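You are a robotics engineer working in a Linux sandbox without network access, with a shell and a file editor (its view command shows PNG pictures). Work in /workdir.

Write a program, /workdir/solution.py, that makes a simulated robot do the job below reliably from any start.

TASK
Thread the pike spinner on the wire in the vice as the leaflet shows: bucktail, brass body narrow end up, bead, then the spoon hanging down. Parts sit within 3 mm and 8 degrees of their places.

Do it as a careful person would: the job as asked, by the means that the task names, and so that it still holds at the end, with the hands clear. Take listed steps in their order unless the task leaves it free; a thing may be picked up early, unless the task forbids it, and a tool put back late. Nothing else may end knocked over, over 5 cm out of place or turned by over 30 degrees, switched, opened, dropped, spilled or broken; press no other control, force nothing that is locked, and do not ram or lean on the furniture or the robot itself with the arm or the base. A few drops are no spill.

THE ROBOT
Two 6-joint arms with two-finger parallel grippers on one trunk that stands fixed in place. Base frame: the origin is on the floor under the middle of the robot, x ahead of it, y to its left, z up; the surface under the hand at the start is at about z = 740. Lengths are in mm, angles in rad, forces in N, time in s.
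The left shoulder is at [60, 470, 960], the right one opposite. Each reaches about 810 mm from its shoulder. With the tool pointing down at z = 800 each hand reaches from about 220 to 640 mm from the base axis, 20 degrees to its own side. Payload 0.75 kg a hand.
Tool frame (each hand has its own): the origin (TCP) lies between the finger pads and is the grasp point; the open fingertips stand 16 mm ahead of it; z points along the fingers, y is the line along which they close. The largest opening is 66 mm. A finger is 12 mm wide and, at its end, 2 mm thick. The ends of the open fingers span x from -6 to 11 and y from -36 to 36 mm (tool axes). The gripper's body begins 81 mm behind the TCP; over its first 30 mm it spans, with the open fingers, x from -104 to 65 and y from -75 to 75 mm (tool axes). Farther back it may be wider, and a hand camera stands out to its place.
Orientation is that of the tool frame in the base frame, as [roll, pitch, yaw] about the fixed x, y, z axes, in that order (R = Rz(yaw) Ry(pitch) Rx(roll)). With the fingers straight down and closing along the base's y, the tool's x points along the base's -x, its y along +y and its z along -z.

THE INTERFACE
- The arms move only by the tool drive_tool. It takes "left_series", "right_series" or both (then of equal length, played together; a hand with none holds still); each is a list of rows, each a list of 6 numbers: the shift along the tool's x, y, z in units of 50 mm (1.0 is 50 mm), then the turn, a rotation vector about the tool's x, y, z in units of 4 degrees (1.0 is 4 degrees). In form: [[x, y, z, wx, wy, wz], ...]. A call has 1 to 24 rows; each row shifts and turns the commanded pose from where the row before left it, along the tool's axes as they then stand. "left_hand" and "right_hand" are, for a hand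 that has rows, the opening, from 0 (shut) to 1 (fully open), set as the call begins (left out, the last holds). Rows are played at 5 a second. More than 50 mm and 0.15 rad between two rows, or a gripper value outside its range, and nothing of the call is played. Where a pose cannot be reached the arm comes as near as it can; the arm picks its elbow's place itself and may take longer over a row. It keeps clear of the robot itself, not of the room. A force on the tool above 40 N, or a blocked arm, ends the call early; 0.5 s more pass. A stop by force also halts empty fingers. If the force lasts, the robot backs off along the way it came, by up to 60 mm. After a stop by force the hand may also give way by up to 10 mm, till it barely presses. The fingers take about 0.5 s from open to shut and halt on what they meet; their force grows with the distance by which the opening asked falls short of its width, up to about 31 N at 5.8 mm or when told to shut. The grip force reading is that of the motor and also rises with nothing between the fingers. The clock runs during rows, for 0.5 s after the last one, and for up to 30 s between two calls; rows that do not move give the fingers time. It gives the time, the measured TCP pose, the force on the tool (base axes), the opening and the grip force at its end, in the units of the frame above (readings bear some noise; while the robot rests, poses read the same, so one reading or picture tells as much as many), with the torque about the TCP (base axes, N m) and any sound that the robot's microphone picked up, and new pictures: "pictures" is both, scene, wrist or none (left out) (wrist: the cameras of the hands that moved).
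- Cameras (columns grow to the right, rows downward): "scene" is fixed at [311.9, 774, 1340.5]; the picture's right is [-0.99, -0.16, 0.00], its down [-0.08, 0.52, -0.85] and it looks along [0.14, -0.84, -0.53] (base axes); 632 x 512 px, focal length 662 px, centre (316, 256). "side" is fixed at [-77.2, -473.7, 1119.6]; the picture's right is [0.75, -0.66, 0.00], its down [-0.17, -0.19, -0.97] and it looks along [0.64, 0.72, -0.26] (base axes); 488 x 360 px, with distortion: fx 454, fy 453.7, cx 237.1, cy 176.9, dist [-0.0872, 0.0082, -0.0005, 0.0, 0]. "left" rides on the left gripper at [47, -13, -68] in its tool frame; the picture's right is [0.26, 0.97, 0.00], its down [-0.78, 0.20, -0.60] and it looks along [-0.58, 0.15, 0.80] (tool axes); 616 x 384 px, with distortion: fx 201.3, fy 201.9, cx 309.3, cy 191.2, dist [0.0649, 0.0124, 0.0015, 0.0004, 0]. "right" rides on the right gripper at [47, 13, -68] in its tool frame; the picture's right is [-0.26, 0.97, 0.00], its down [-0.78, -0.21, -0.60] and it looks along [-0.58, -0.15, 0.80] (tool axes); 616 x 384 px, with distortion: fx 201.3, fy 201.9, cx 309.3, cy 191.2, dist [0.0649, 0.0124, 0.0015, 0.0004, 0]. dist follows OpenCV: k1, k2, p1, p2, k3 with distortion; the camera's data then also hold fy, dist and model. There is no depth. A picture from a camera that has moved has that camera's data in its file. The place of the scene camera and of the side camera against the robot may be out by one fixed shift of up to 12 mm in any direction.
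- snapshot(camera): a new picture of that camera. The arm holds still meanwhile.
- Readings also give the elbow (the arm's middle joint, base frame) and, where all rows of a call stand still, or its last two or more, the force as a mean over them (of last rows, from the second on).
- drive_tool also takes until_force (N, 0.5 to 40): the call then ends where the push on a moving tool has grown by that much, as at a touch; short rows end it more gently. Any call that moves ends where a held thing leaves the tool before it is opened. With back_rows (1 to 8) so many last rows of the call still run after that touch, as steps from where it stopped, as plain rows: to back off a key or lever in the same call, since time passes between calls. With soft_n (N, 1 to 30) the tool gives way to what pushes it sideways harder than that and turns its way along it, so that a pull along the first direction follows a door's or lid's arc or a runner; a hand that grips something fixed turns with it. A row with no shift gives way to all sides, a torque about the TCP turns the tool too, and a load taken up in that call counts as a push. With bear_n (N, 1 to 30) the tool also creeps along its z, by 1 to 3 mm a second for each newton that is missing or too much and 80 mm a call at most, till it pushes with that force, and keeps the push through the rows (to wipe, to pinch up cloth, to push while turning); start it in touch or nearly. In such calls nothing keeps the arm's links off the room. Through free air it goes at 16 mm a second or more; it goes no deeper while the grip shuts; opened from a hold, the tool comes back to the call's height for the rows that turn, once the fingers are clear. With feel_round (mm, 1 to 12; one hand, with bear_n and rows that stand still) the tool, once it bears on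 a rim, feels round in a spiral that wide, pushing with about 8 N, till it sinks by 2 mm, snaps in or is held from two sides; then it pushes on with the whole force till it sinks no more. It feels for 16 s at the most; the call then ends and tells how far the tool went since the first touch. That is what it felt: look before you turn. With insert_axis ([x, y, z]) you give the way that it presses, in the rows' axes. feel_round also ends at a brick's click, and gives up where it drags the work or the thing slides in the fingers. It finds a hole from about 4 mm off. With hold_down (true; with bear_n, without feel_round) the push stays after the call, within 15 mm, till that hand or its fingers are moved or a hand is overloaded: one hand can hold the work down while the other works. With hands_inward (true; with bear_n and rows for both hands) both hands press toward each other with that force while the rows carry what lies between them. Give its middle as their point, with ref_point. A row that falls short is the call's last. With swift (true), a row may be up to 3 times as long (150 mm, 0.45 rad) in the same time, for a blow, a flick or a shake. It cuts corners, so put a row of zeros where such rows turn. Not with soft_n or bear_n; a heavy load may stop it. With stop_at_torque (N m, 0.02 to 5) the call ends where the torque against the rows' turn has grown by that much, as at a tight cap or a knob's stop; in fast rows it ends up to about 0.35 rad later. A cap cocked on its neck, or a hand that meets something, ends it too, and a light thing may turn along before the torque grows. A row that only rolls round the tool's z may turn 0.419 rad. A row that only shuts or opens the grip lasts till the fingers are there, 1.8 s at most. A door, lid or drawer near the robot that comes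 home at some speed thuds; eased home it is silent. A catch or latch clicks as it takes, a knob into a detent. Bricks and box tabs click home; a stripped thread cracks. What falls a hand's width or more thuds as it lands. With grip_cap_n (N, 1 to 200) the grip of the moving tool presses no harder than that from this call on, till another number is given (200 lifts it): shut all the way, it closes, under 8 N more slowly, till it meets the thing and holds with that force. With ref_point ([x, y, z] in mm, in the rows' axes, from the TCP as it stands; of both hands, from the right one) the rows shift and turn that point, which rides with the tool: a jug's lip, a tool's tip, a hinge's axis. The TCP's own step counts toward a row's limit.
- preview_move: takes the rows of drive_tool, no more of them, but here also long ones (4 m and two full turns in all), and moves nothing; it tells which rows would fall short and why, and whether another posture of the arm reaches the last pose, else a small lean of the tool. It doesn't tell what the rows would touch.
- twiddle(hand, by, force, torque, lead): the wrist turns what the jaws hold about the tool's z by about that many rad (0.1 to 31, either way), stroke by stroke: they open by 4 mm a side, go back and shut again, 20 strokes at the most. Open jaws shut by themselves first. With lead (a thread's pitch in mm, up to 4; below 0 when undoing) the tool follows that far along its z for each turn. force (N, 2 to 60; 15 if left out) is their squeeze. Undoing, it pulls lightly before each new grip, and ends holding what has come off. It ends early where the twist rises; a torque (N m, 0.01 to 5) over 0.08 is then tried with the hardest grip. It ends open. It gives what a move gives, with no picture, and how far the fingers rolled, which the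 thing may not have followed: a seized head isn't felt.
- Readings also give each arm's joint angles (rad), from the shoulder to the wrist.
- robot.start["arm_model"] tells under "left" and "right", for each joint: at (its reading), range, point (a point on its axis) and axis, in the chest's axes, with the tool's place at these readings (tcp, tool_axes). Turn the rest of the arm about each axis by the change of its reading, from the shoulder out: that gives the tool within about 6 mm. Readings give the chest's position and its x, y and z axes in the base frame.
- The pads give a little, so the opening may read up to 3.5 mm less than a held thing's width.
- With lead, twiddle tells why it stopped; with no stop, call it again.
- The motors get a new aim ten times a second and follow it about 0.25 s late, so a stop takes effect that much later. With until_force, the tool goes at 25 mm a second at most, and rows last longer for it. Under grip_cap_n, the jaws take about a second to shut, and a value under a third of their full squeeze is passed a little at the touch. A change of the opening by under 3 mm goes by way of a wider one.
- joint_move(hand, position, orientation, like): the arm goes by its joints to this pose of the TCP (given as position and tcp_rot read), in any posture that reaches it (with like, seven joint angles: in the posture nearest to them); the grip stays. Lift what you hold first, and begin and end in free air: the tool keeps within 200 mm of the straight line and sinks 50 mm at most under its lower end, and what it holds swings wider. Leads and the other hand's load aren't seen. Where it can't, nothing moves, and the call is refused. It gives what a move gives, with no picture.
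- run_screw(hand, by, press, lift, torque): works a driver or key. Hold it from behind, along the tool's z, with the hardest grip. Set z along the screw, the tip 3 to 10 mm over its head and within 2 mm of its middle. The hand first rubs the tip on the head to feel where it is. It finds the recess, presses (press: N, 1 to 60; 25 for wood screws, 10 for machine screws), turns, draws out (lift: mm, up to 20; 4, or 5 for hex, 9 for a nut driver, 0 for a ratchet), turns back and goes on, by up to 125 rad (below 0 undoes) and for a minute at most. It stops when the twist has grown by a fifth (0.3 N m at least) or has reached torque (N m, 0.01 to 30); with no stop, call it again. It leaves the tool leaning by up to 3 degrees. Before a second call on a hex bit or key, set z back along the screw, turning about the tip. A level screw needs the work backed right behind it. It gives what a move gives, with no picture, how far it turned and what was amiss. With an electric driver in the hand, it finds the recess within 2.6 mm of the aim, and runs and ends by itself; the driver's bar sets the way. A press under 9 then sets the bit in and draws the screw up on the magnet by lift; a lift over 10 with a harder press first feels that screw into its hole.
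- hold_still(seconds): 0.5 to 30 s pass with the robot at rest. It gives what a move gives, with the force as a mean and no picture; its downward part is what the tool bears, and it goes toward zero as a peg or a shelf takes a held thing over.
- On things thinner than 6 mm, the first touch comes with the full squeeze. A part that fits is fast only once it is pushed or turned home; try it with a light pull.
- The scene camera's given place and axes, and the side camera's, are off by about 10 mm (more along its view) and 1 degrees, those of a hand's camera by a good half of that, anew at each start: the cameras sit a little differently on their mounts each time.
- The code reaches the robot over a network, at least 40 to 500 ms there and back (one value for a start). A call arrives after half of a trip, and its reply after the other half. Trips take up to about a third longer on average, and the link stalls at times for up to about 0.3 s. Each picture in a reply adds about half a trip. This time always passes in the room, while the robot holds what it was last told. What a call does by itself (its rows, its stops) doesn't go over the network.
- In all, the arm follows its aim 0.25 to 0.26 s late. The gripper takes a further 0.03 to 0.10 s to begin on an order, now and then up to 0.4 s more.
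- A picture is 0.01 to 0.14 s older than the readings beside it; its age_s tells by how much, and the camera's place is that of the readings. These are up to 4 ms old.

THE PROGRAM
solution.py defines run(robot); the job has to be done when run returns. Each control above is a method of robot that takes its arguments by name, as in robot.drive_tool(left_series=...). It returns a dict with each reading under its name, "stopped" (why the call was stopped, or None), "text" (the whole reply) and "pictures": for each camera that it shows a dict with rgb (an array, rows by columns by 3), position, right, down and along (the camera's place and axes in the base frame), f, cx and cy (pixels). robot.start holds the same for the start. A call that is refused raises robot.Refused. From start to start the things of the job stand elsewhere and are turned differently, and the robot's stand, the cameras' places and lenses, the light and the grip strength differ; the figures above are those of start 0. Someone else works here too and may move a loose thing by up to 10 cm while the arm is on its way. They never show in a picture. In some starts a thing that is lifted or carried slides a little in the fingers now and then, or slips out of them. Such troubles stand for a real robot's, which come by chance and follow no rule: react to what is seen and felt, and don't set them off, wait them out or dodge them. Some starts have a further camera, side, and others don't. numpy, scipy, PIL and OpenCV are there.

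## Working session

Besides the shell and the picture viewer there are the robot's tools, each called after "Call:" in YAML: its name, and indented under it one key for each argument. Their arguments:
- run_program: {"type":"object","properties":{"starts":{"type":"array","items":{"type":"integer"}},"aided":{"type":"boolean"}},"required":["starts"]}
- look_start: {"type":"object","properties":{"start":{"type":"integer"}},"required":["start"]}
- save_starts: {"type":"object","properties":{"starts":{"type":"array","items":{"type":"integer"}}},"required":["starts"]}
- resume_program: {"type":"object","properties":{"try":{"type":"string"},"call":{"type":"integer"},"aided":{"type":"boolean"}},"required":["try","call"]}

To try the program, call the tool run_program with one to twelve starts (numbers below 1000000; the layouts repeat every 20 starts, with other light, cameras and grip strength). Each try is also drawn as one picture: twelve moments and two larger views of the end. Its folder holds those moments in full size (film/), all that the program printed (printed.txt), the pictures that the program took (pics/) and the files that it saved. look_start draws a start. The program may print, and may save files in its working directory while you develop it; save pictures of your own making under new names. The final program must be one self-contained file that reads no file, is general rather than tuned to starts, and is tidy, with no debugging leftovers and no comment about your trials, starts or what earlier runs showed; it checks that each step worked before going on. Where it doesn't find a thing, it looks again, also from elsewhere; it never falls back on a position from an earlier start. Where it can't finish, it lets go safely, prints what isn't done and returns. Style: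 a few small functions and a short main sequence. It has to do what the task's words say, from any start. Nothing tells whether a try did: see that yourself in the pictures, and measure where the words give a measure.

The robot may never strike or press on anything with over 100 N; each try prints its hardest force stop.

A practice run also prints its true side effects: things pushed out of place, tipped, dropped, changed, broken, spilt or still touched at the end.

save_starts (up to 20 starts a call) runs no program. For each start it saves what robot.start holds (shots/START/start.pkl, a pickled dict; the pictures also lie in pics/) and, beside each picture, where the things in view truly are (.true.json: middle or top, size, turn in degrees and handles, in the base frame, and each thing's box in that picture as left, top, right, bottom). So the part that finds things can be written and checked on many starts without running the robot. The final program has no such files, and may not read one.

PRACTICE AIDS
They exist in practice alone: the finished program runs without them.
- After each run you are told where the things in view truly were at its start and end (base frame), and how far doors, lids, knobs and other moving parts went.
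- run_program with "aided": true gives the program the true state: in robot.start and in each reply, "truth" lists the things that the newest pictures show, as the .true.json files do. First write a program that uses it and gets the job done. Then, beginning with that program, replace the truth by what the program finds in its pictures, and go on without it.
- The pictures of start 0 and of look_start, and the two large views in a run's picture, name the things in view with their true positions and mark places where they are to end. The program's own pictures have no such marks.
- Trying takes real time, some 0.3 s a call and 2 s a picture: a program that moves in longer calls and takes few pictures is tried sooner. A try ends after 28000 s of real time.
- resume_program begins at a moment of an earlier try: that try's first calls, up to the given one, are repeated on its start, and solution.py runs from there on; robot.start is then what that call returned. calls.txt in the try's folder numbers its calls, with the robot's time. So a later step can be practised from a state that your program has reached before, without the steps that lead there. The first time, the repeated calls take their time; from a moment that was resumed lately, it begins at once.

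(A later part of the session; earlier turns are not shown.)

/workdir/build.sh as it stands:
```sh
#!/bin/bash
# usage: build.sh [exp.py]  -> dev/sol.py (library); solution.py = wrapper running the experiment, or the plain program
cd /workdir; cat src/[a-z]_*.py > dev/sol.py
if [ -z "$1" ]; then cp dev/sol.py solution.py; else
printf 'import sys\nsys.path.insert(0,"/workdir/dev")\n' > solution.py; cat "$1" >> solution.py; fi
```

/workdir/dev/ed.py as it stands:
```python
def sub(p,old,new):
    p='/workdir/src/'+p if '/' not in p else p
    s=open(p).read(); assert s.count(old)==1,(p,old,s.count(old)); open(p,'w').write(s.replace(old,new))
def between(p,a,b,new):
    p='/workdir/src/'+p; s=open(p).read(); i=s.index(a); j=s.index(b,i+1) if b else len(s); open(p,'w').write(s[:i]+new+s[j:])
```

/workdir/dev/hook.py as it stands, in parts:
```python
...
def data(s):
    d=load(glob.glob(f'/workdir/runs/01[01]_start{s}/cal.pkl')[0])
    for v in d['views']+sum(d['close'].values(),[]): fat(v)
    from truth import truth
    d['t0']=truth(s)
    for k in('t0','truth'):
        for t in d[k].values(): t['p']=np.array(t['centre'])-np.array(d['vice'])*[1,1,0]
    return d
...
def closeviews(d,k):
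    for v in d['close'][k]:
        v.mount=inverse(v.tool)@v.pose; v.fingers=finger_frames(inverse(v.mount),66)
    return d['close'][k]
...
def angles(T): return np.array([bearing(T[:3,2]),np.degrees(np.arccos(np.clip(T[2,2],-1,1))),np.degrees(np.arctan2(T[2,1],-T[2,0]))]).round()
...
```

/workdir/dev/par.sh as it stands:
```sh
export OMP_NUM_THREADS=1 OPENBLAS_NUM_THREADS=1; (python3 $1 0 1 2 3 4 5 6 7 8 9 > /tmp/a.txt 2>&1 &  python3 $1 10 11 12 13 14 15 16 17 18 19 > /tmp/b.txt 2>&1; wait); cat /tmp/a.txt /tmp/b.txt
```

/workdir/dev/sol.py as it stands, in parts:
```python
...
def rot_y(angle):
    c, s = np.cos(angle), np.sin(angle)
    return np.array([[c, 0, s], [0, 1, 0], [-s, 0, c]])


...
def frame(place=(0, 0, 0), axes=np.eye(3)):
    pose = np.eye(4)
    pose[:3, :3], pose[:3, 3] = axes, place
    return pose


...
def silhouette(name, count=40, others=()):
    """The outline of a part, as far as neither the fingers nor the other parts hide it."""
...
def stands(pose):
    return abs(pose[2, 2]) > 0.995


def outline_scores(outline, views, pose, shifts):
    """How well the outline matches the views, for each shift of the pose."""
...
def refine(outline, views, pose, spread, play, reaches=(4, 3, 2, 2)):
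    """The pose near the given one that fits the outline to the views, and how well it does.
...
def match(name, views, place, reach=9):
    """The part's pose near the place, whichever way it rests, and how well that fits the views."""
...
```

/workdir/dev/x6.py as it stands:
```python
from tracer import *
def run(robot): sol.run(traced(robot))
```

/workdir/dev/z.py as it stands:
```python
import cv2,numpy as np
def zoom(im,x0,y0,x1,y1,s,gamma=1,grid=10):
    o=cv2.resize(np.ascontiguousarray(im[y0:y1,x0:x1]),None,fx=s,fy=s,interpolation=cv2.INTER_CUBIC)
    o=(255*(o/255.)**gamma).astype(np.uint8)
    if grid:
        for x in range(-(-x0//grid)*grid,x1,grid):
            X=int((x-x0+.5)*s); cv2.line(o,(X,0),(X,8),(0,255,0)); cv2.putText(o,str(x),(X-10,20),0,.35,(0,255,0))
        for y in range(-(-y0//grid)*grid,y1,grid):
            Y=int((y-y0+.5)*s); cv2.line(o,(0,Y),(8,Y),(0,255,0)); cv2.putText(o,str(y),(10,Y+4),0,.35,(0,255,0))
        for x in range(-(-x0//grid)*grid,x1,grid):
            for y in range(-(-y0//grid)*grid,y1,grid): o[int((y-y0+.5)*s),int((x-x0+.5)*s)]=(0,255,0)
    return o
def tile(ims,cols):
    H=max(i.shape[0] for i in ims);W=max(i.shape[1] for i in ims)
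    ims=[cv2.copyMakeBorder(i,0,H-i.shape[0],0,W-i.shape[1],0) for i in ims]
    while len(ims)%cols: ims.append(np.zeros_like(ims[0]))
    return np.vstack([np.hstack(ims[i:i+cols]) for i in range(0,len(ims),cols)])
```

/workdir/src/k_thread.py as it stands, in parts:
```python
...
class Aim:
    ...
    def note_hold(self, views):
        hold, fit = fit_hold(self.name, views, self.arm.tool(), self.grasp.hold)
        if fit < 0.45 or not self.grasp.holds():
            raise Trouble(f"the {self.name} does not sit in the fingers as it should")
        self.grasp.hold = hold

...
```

View /workdir/v/a.png

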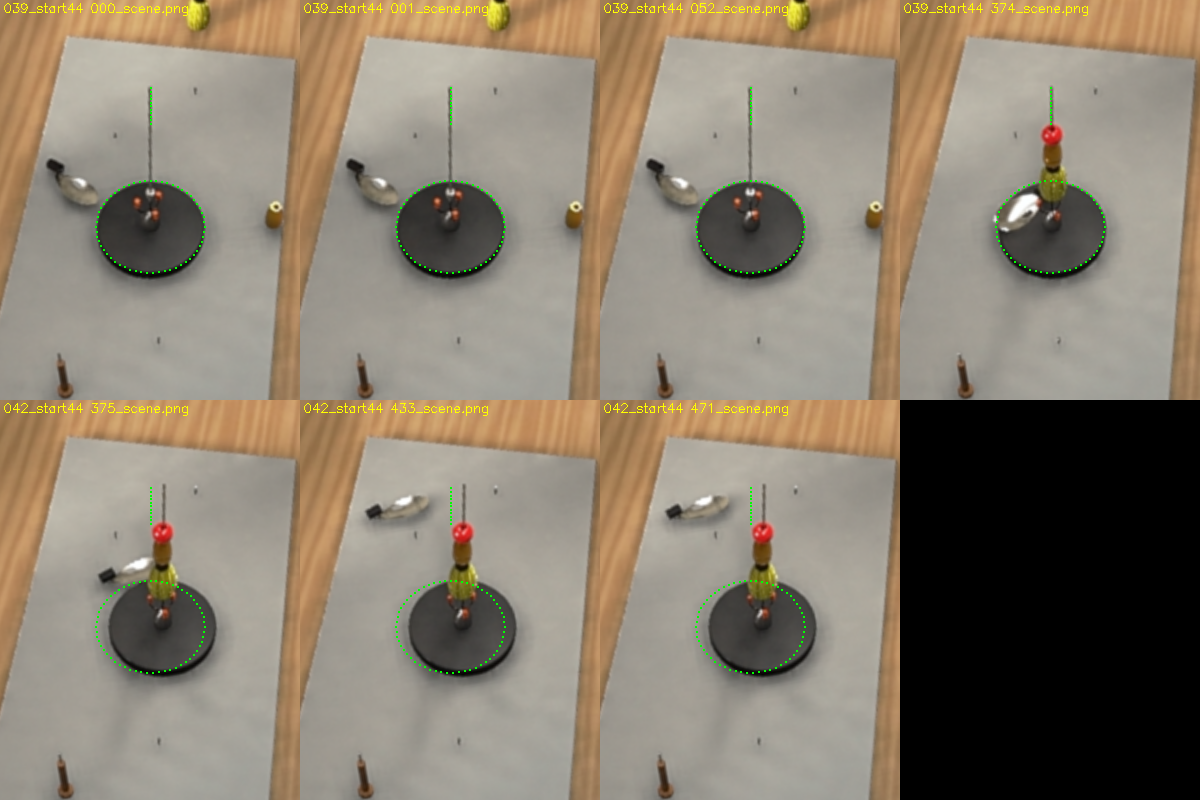

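```bash
cd /workdir/dev && cat > t46.py <<'EOF'
from hook import *
import sys
for s in map(int,sys.argv[1:]):
    d=data(s); out=[]
    for k in ('bucktail','body'):
        V=closeviews(d,k)[:3]; t=d['truth'][k]
        pose,fit=match(k,V,t['p']); outline=silhouette(k,24); best=[]
        def val(f): return f[1]+outline_scores(outline,V,f[0],np.zeros((1,3)))[0]/len(V)
        for dz in (0,-2,2,-4):
            flip=pose@frame([0,0,dz],rot_y(np.pi)) if not stands(pose) else pose@frame(axes=rot_y(np.pi))
            best.append(val(refine(silhouette(k),V,flip,[3,3,.7]+[.1 if stands(pose) else 10]*3,1)))
        out.append(f"{k} t{t['tilt']:3} got {angles(pose)[1]:4.0f} {val((pose,fit)):.2f} flipped {max(best):.2f}")
    print(s,*out,sep='   ')
EOF
time bash par.sh t46.py
```

```text
0   bucktail t  0 got    0 1.30 flipped 0.67   body t  0 got    0 1.35 flipped 1.01
1   bucktail t  0 got    0 1.39 flipped 0.46   body t  0 got    0 1.23 flipped 0.96
2   bucktail t  0 got    0 1.54 flipped 0.74   body t  0 got    0 1.20 flipped 1.09
3   bucktail t  0 got    0 1.43 flipped 0.64   body t  0 got    0 1.17 flipped 0.98
4   bucktail t  0 got    0 1.26 flipped 0.71   body t  0 got    0 1.29 flipped 0.99
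5   bucktail t  0 got    0 1.38 flipped 0.61   body t 93 got   94 1.34 flipped 0.98
6   bucktail t  0 got    0 1.39 flipped 0.65   body t  0 got    0 1.29 flipped 1.00
7   bucktail t  0 got    0 1.33 flipped 0.58   body t  0 got    0 1.31 flipped 1.10
8   bucktail t  0 got    0 1.31 flipped 0.62   body t  0 got    0 1.20 flipped 0.98
9   bucktail t  0 got    0 1.39 flipped 0.59   body t  0 got    0 1.06 flipped 0.87
10   bucktail t  0 got    0 1.34 flipped 0.58   body t 93 got   93 1.29 flipped 0.99
11   bucktail t  0 got    0 1.21 flipped 0.54   body t  0 got    0 1.26 flipped 1.06
12   bucktail t  0 got    0 1.42 flipped 0.74   body t  0 got    0 1.32 flipped 1.10
13   bucktail t  0 got    0 1.46 flipped 0.43   body t  0 got    0 1.26 flipped 1.03
14   bucktail t  0 got    0 1.42 flipped 0.59   body t  0 got    0 0.81 flipped 0.74
15   bucktail t  0 got    0 1.39 flipped 0.53   body t  0 got    0 1.26 flipped 1.17
16   bucktail t 93 got   93 1.32 flipped 0.89   body t  0 got    0 1.28 flipped 0.99
17   bucktail t  0 got    0 1.37 flipped 0.62   body t  0 got    0 0.98 flipped 0.92
18   bucktail t102 got   97 1.01 flipped 0.89   body t  0 got  102 0.19 flipped 0.18
19   bucktail t  0 got    0 1.43 flipped 0.58   body t  0 got    0 1.41 flipped 1.19
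real	0m45.530s
user	1m20.637s
sys	0m1.046s
```

```bash
cd /workdir/dev && python3 - <<'EOF'
from ed import *
sub('k_thread.py','if fit < 0.45 or not','if fit < 0.3 + 0.07 * len(views) or not')
EOF
cd .. && ./build.sh dev/x6.py && cd dev && python3 -c "import sol"
```

```text
(no output)
```

Call:
run_program:
  starts: [48,49,50,53,54,56,57,58,59,64,72,95]
  aided: true

```text
start 48: the program ran to its end; ended at 704 s after 375 calls; force stops 0; side effects: none; picture: runs/043_start48/film.png
truly, at the start (base frame, mm): yellow bucktail middle [430.0, 169.0, 760.0], turned 176.0 degrees; brass spinner body middle [558.0, 202.0, 764.0], turned 40.0 degrees; red bead middle [432.0, -74.0, 747.0], turned -84.0 degrees; spinner spoon middle [630.0, 275.0, 758.0], turned 73.0 degrees; spinner vice middle [570.0, 100.0, 846.0], turned -90.0 degrees; spinner board middle [570.0, 100.0, 779.0], turned -90.0 degrees
truly, at the end (base frame, mm): yellow bucktail middle [571.0, 99.0, 832.0], turned 107.0 degrees; brass spinner body middle [570.0, 100.0, 866.0], turned 76.0 degrees; red bead middle [571.0, 100.0, 887.0], turned -31.0 degrees; spinner spoon middle [571.0, 95.0, 880.0], turned -92.0 degrees
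373 The spinner is threaded.

start 49: the program ran to its end; ended at 554 s after 294 calls; force stops 0; side effects: none; picture: runs/043_start49/film.png
truly, at the start (base frame, mm): yellow bucktail middle [414.0, -24.0, 770.0], turned -162.0 degrees; brass spinner body middle [498.0, -107.0, 764.0], turned -136.0 degrees; red bead middle [401.0, -69.0, 747.0], turned 80.0 degrees; spinner spoon middle [471.0, 191.0, 758.0], turned -125.0 degrees; spinner vice middle [520.0, 50.0, 846.0], turned -90.0 degrees; spinner board middle [520.0, 50.0, 779.0], turned -90.0 degrees
truly, at the end (base frame, mm): yellow bucktail middle [519.0, 49.0, 832.0], turned -111.0 degrees; brass spinner body middle [519.0, 49.0, 866.0], turned -157.0 degrees; red bead middle [519.0, 49.0, 887.0], turned 122.0 degrees; spinner spoon middle [520.0, 45.0, 880.0], turned -86.0 degrees
292 The spinner is threaded.

start 50: the program ran to its end; ended at 980 s after 522 calls; force stops 0; side effects: none; picture: runs/043_start50/film.png
truly, at the start (base frame, mm): yellow bucktail middle [423.0, -34.0, 770.0], turned 1.0 degrees; brass spinner body middle [668.0, 159.0, 747.0], turned -99.0 degrees; red bead middle [547.0, 281.0, 747.0], turned 64.0 degrees; spinner spoon middle [437.0, 9.0, 758.0], turned 152.0 degrees; spinner vice middle [520.0, 50.0, 846.0], turned -90.0 degrees; spinner board middle [520.0, 50.0, 779.0], turned -90.0 degrees
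truly, at the end (base frame, mm): yellow bucktail middle [520.0, 51.0, 832.0], turned -8.0 degrees; brass spinner body middle [520.0, 49.0, 866.0], turned -45.0 degrees; red bead middle [520.0, 49.0, 887.0], turned -9.0 degrees; spinner spoon middle [520.0, 46.0, 880.0], turned -91.0 degrees
331 Trying again: the right hand stopped: stopped in row 24 (right hand): the held thing left the tool; the comman
520 The spinner is threaded.

start 53: the program ran to its end; ended at 646 s after 291 calls; force stops 0; side effects: none; picture: runs/043_start53/film.png
truly, at the start (base frame, mm): yellow bucktail middle [514.0, -72.0, 770.0], turned 14.0 degrees; brass spinner body middle [541.0, 218.0, 754.0], turned -138.0 degrees; red bead middle [452.0, 23.0, 747.0], turned -11.0 degrees; spinner spoon middle [488.0, -251.0, 744.0], turned 64.0 degrees; spinner vice middle [570.0, 0.0, 846.0], turned -90.0 degrees; spinner board middle [570.0, 0.0, 779.0], turned -90.0 degrees
truly, at the end (base frame, mm): yellow bucktail middle [570.0, 0.0, 832.0], turned 57.0 degrees; brass spinner body middle [570.0, 1.0, 866.0], turned -119.0 degrees; red bead middle [569.0, 0.0, 887.0], turned -73.0 degrees; spinner spoon middle [570.0, -4.0, 880.0], turned -89.0 degrees
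289 The spinner is threaded.

start 54: the program ran to its end; ended at 783 s after 330 calls; force stops 0; side effects: none; picture: runs/043_start54/film.png
truly, at the start (base frame, mm): yellow bucktail middle [501.0, 201.0, 770.0], turned -64.0 degrees; brass spinner body middle [375.0, 78.0, 754.0], turned -81.0 degrees; red bead middle [610.0, 60.0, 757.0], turned 5.0 degrees; spinner spoon middle [416.0, 28.0, 750.0], turned -178.0 degrees; spinner vice middle [520.0, 50.0, 846.0], turned -90.0 degrees; spinner board middle [520.0, 50.0, 779.0], turned -90.0 degrees
truly, at the end (base frame, mm): yellow bucktail middle [520.0, 51.0, 832.0], turned -57.0 degrees; brass spinner body middle [520.0, 50.0, 866.0], turned -59.0 degrees; red bead middle [521.0, 51.0, 887.0], turned -40.0 degrees; spinner spoon middle [520.0, 47.0, 880.0], turned -90.0 degrees
328 The spinner is threaded.

start 56: the program ran to its end; ended at 771 s after 407 calls; force stops 0; side effects: none; picture: runs/043_start56/film.png
truly, at the start (base frame, mm): yellow bucktail middle [505.0, 261.0, 750.0], turned -174.0 degrees; brass spinner body middle [575.0, 116.0, 764.0], turned -12.0 degrees; red bead middle [589.0, -218.0, 747.0], turned -11.0 degrees; spinner spoon middle [457.0, -145.0, 751.0], turned -172.0 degrees; spinner vice middle [570.0, 0.0, 846.0], turned -90.0 degrees; spinner board middle [570.0, 0.0, 779.0], turned -90.0 degrees
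truly, at the end (base frame, mm): yellow bucktail middle [571.0, -1.0, 832.0], turned -42.0 degrees; brass spinner body middle [570.0, -1.0, 866.0], turned -46.0 degrees; red bead middle [570.0, -2.0, 887.0], turned 3.0 degrees; spinner spoon middle [570.0, -5.0, 880.0], turned -88.0 degrees
183 Trying again: the fingers do not get round the bead.
210 Trying again: the fingers do not get round the bead.
405 The spinner is threaded.

start 57: the program ran to its end; ended at 599 s after 324 calls; force stops 0; side effects: none; picture: runs/043_start57/film.png
truly, at the start (base frame, mm): yellow bucktail middle [566.0, 226.0, 770.0], turned -46.0 degrees; brass spinner body middle [560.0, 158.0, 764.0], turned 7.0 degrees; red bead middle [500.0, -21.0, 747.0], turned 70.0 degrees; spinner spoon middle [490.0, -152.0, 748.0], turned -98.0 degrees; spinner vice middle [620.0, 50.0, 846.0], turned -90.0 degrees; spinner board middle [620.0, 50.0, 779.0], turned -90.0 degrees
truly, at the end (base frame, mm): yellow bucktail middle [466.0, 479.0, 750.0], turned 140.0 degrees; brass spinner body middle [560.0, 158.0, 764.0], turned 7.0 degrees; red bead middle [500.0, -21.0, 747.0], turned 70.0 degrees; spinner spoon middle [490.0, -152.0, 748.0], turned -98.0 degrees
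72 Trying again: the left hand cannot get there.
165 Trying again: the bucktail does not go on the wire.
324 Not done: threading the bucktail, threading the body, threading the bead, threading the spoon, turning the bla

start 58: the program ran to its end; ended at 920 s after 498 calls; force stops 0; side effects: none; picture: runs/043_start58/film.png
truly, at the start (base frame, mm): yellow bucktail middle [658.0, -175.0, 749.0], turned -74.0 degrees; brass spinner body middle [513.0, -254.0, 764.0], turned 141.0 degrees; red bead middle [497.0, 185.0, 748.0], turned 172.0 degrees; spinner spoon middle [544.0, -205.0, 758.0], turned -170.0 degrees; spinner vice middle [520.0, -50.0, 846.0], turned -90.0 degrees; spinner board middle [520.0, -50.0, 779.0], turned -90.0 degrees
truly, at the end (base frame, mm): yellow bucktail middle [520.0, -50.0, 832.0], turned -157.0 degrees; brass spinner body middle [520.0, -50.0, 866.0], turned 113.0 degrees; red bead middle [520.0, -51.0, 887.0], turned 151.0 degrees; spinner spoon middle [520.0, -55.0, 880.0], turned -89.0 degrees
496 The spinner is threaded.

start 59: the program ran to its end; ended at 747 s after 369 calls; force stops 0; side effects: none; picture: runs/043_start59/film.png
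truly, at the start (base frame, mm): yellow bucktail middle [414.0, 153.0, 770.0], turned 146.0 degrees; brass spinner body middle [451.0, -58.0, 764.0], turned 53.0 degrees; red bead middle [592.0, 318.0, 757.0], turned 7.0 degrees; spinner spoon middle [387.0, -25.0, 744.0], turned -48.0 degrees; spinner vice middle [520.0, 150.0, 846.0], turned -90.0 degrees; spinner board middle [520.0, 150.0, 779.0], turned -90.0 degrees
truly, at the end (base frame, mm): yellow bucktail middle [520.0, 151.0, 832.0], turned 142.0 degrees; brass spinner body middle [520.0, 151.0, 866.0], turned -12.0 degrees; red bead middle [520.0, 151.0, 887.0], turned 31.0 degrees; spinner spoon middle [520.0, 146.0, 880.0], turned -90.0 degrees; spinner vice middle [520.0, 151.0, 846.0], turned -90.0 degrees
367 The spinner is threaded.

start 64: the program ran to its end; ended at 598 s after 295 calls; force stops 0; side effects: none; picture: runs/043_start64/film.png
truly, at the start (base frame, mm): yellow bucktail middle [532.0, 301.0, 760.0], turned 135.0 degrees; brass spinner body middle [621.0, 72.0, 764.0], turned 39.0 degrees; red bead middle [457.0, -153.0, 757.0], turned 59.0 degrees; spinner spoon middle [447.0, 88.0, 758.0], turned -71.0 degrees; spinner vice middle [520.0, 50.0, 846.0], turned -90.0 degrees; spinner board middle [520.0, 50.0, 779.0], turned -90.0 degrees
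truly, at the end (base frame, mm): yellow bucktail middle [519.0, 50.0, 832.0], turned 41.0 degrees; brass spinner body middle [519.0, 51.0, 866.0], turned 24.0 degrees; red bead middle [520.0, 50.0, 887.0], turned 25.0 degrees; spinner spoon middle [520.0, 46.0, 880.0], turned -87.0 degrees
292 The spinner is threaded.

start 72: the program ran to its end; ended at 691 s after 340 calls; force stops 0; side effects: none; picture: runs/043_start72/film.png
truly, at the start (base frame, mm): yellow bucktail middle [377.0, -17.0, 760.0], turned -71.0 degrees; brass spinner body middle [486.0, 105.0, 764.0], turned 155.0 degrees; red bead middle [425.0, -91.0, 757.0], turned -97.0 degrees; spinner spoon middle [455.0, 57.0, 758.0], turned 132.0 degrees; spinner vice middle [520.0, -50.0, 846.0], turned -90.0 degrees; spinner board middle [520.0, -50.0, 779.0], turned -90.0 degrees
truly, at the end (base frame, mm): yellow bucktail middle [519.0, -50.0, 832.0], turned -30.0 degrees; brass spinner body middle [520.0, -50.0, 866.0], turned -175.0 degrees; red bead middle [519.0, -49.0, 887.0], turned 5.0 degrees; spinner spoon middle [519.0, -54.0, 880.0], turned -89.0 degrees
338 The spinner is threaded.

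start 95: the program ran to its end; ended at 722 s after 339 calls; force stops 0; side effects: spinner bead on the floor; picture: runs/043_start95/film.png
truly, at the start (base frame, mm): yellow bucktail middle [477.0, 146.0, 771.0], turned -89.0 degrees; brass spinner body middle [443.0, 246.0, 764.0], turned 17.0 degrees; red bead middle [416.0, 29.0, 757.0], turned 115.0 degrees; spinner spoon middle [549.0, 133.0, 758.0], turned -157.0 degrees; spinner vice middle [520.0, 50.0, 846.0], turned -90.0 degrees; spinner board middle [520.0, 50.0, 779.0], turned -90.0 degrees; pike spinner leaflet middle [766.0, 79.0, 873.0], turned -87.0 degrees
truly, at the end (base frame, mm): yellow bucktail middle [521.0, 50.0, 832.0], turned -44.0 degrees; brass spinner body middle [520.0, 50.0, 866.0], turned 52.0 degrees; red bead middle [-680.0, 290.0, 8.0], turned -4.0 degrees; spinner spoon middle [550.0, 132.0, 758.0], turned -157.0 degrees
186 Trying again: the right hand stopped: stopped in row 16 (right hand): the held thing left the tool; the comman
339 Not done: threading the bead, threading the spoon, turning the blade to the right; the bead is not to be found
```

```bash
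cd /workdir && ls && cat dev/lg.sh && dev/lg.sh '043_start57' '.' | head -150
```

```text
build.sh
dev
pics
runs
shots
solution.py
src
start0
v
#!/bin/bash
# lg.sh run-glob [regex]
for d in /workdir/runs/$1; do echo "== $(basename $d)"; grep -v checkpoint $d/log.txt | grep -E "${2:-.}" | sed 's/  */ /g; s/\[ /[/g; s/ \]/]/g; s/\. / /g; s/\.\]/]/g' | cut -c1-170; done
== 043_start57
42 survey bucktail [-55 176 770] body [-60 109 764] bead [-119 -71 747] spoon [-139 -182 750]
51 match bucktail 3 0.68 [-54 179 769.7] [162 0 -162] true [-54 176 770] y-46 t0
51 pick bucktail left 0.1 hold [-1.84 0 3.14] [-0.72 0 -0.69] heading -57
63 picked w 19.0 hold [-1.26 0.72 3.36]
67 alone [10.8 0.2 2.8] 0.51
72 sight tip [-0.5 1.5 945.6] mouth [1.6 -1.2 14.7] hold [9.9 0 1.4] 0.53 true [4 -1 982] y-110 t3
72 PRINT Trying again: the left hand cannot get there.
81 set down [-72 -75 770] [122 0 -162]
93 match bucktail 3 0.63 [-68.9 -73.6 770.3] [54 0 -54] true [-71 -75 770] y-86 t0
93 pick bucktail left 0.7 hold [-1.84 0 3.14] [-0.72 0 -0.69] heading -57
108 picked w 19.9 hold [0.13 0.55 2.61]
112 alone [1 0.1 1.7] 0.46
117 sight tip [-0.6 1.9 946] mouth [-1.3 0.3 15.7] hold [0.5 0.4 -3.1] 0.59 true [1 3 974] y-122 t2
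120 sight tip [-1.2 3.2 946.7] mouth [-1.9 2.2 9.7] hold [1.1 0.1 -5.9] 0.51 true [0 3 967] y-122 t10
129 sight tip [-1.5 3.5 946.2] mouth [-0.6 0.9 15.1] hold [0 0.6 -8] 0.59 true [3 3 972] y-128 t4
136 sight tip [-1.2 3.6 946.2] mouth [-0.4 1.6 10.5] hold [-0.1 0.2 -8.3] 0.59 true [3 3 967] y-132 t5
143 sight tip [-1.1 3.3 946.5] mouth [-0.8 0.6 9.5] hold [-0.1 -0 -8.5] 0.56 true [2 3 966] y-131 t4
154 sight tip [-1 3.5 946.5] mouth [-0.8 1 11] hold [-0.4 0.1 -8.8] 0.59 true [3 3 967] y-130 t4
161 sight tip [-1.1 3.5 946.5] mouth [-0.7 0.6 10.7] hold [-0.2 0.2 -8.7] 0.58 true [3 2 967] y-131 t4
165 PRINT Trying again: the bucktail does not go on the wire.
182 seat bucktail 2 0.36 [-0 -0.3 832] [153 2 -160] yaw -7 true [-154 429 750] y140 t93 vice true [1 0 846] y-90 t0
219 survey body [-59 109 764] bead [-119 -71 747] spoon [-140 -182 750]
254 survey body [-61 109 764] bead [-119 -71 748] spoon [-139 -182 750]
289 survey body [-59 109 764] bead [-119 -71 747] spoon [-139 -182 749]
324 survey body [-59 108 764] bead [-119 -71 747] spoon [-139 -182 750]
324 PRINT Not done: threading the bucktail, threading the body, threading the bead, threading the spoon, turning the blade to the right; the bucktail is not to be found.
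```

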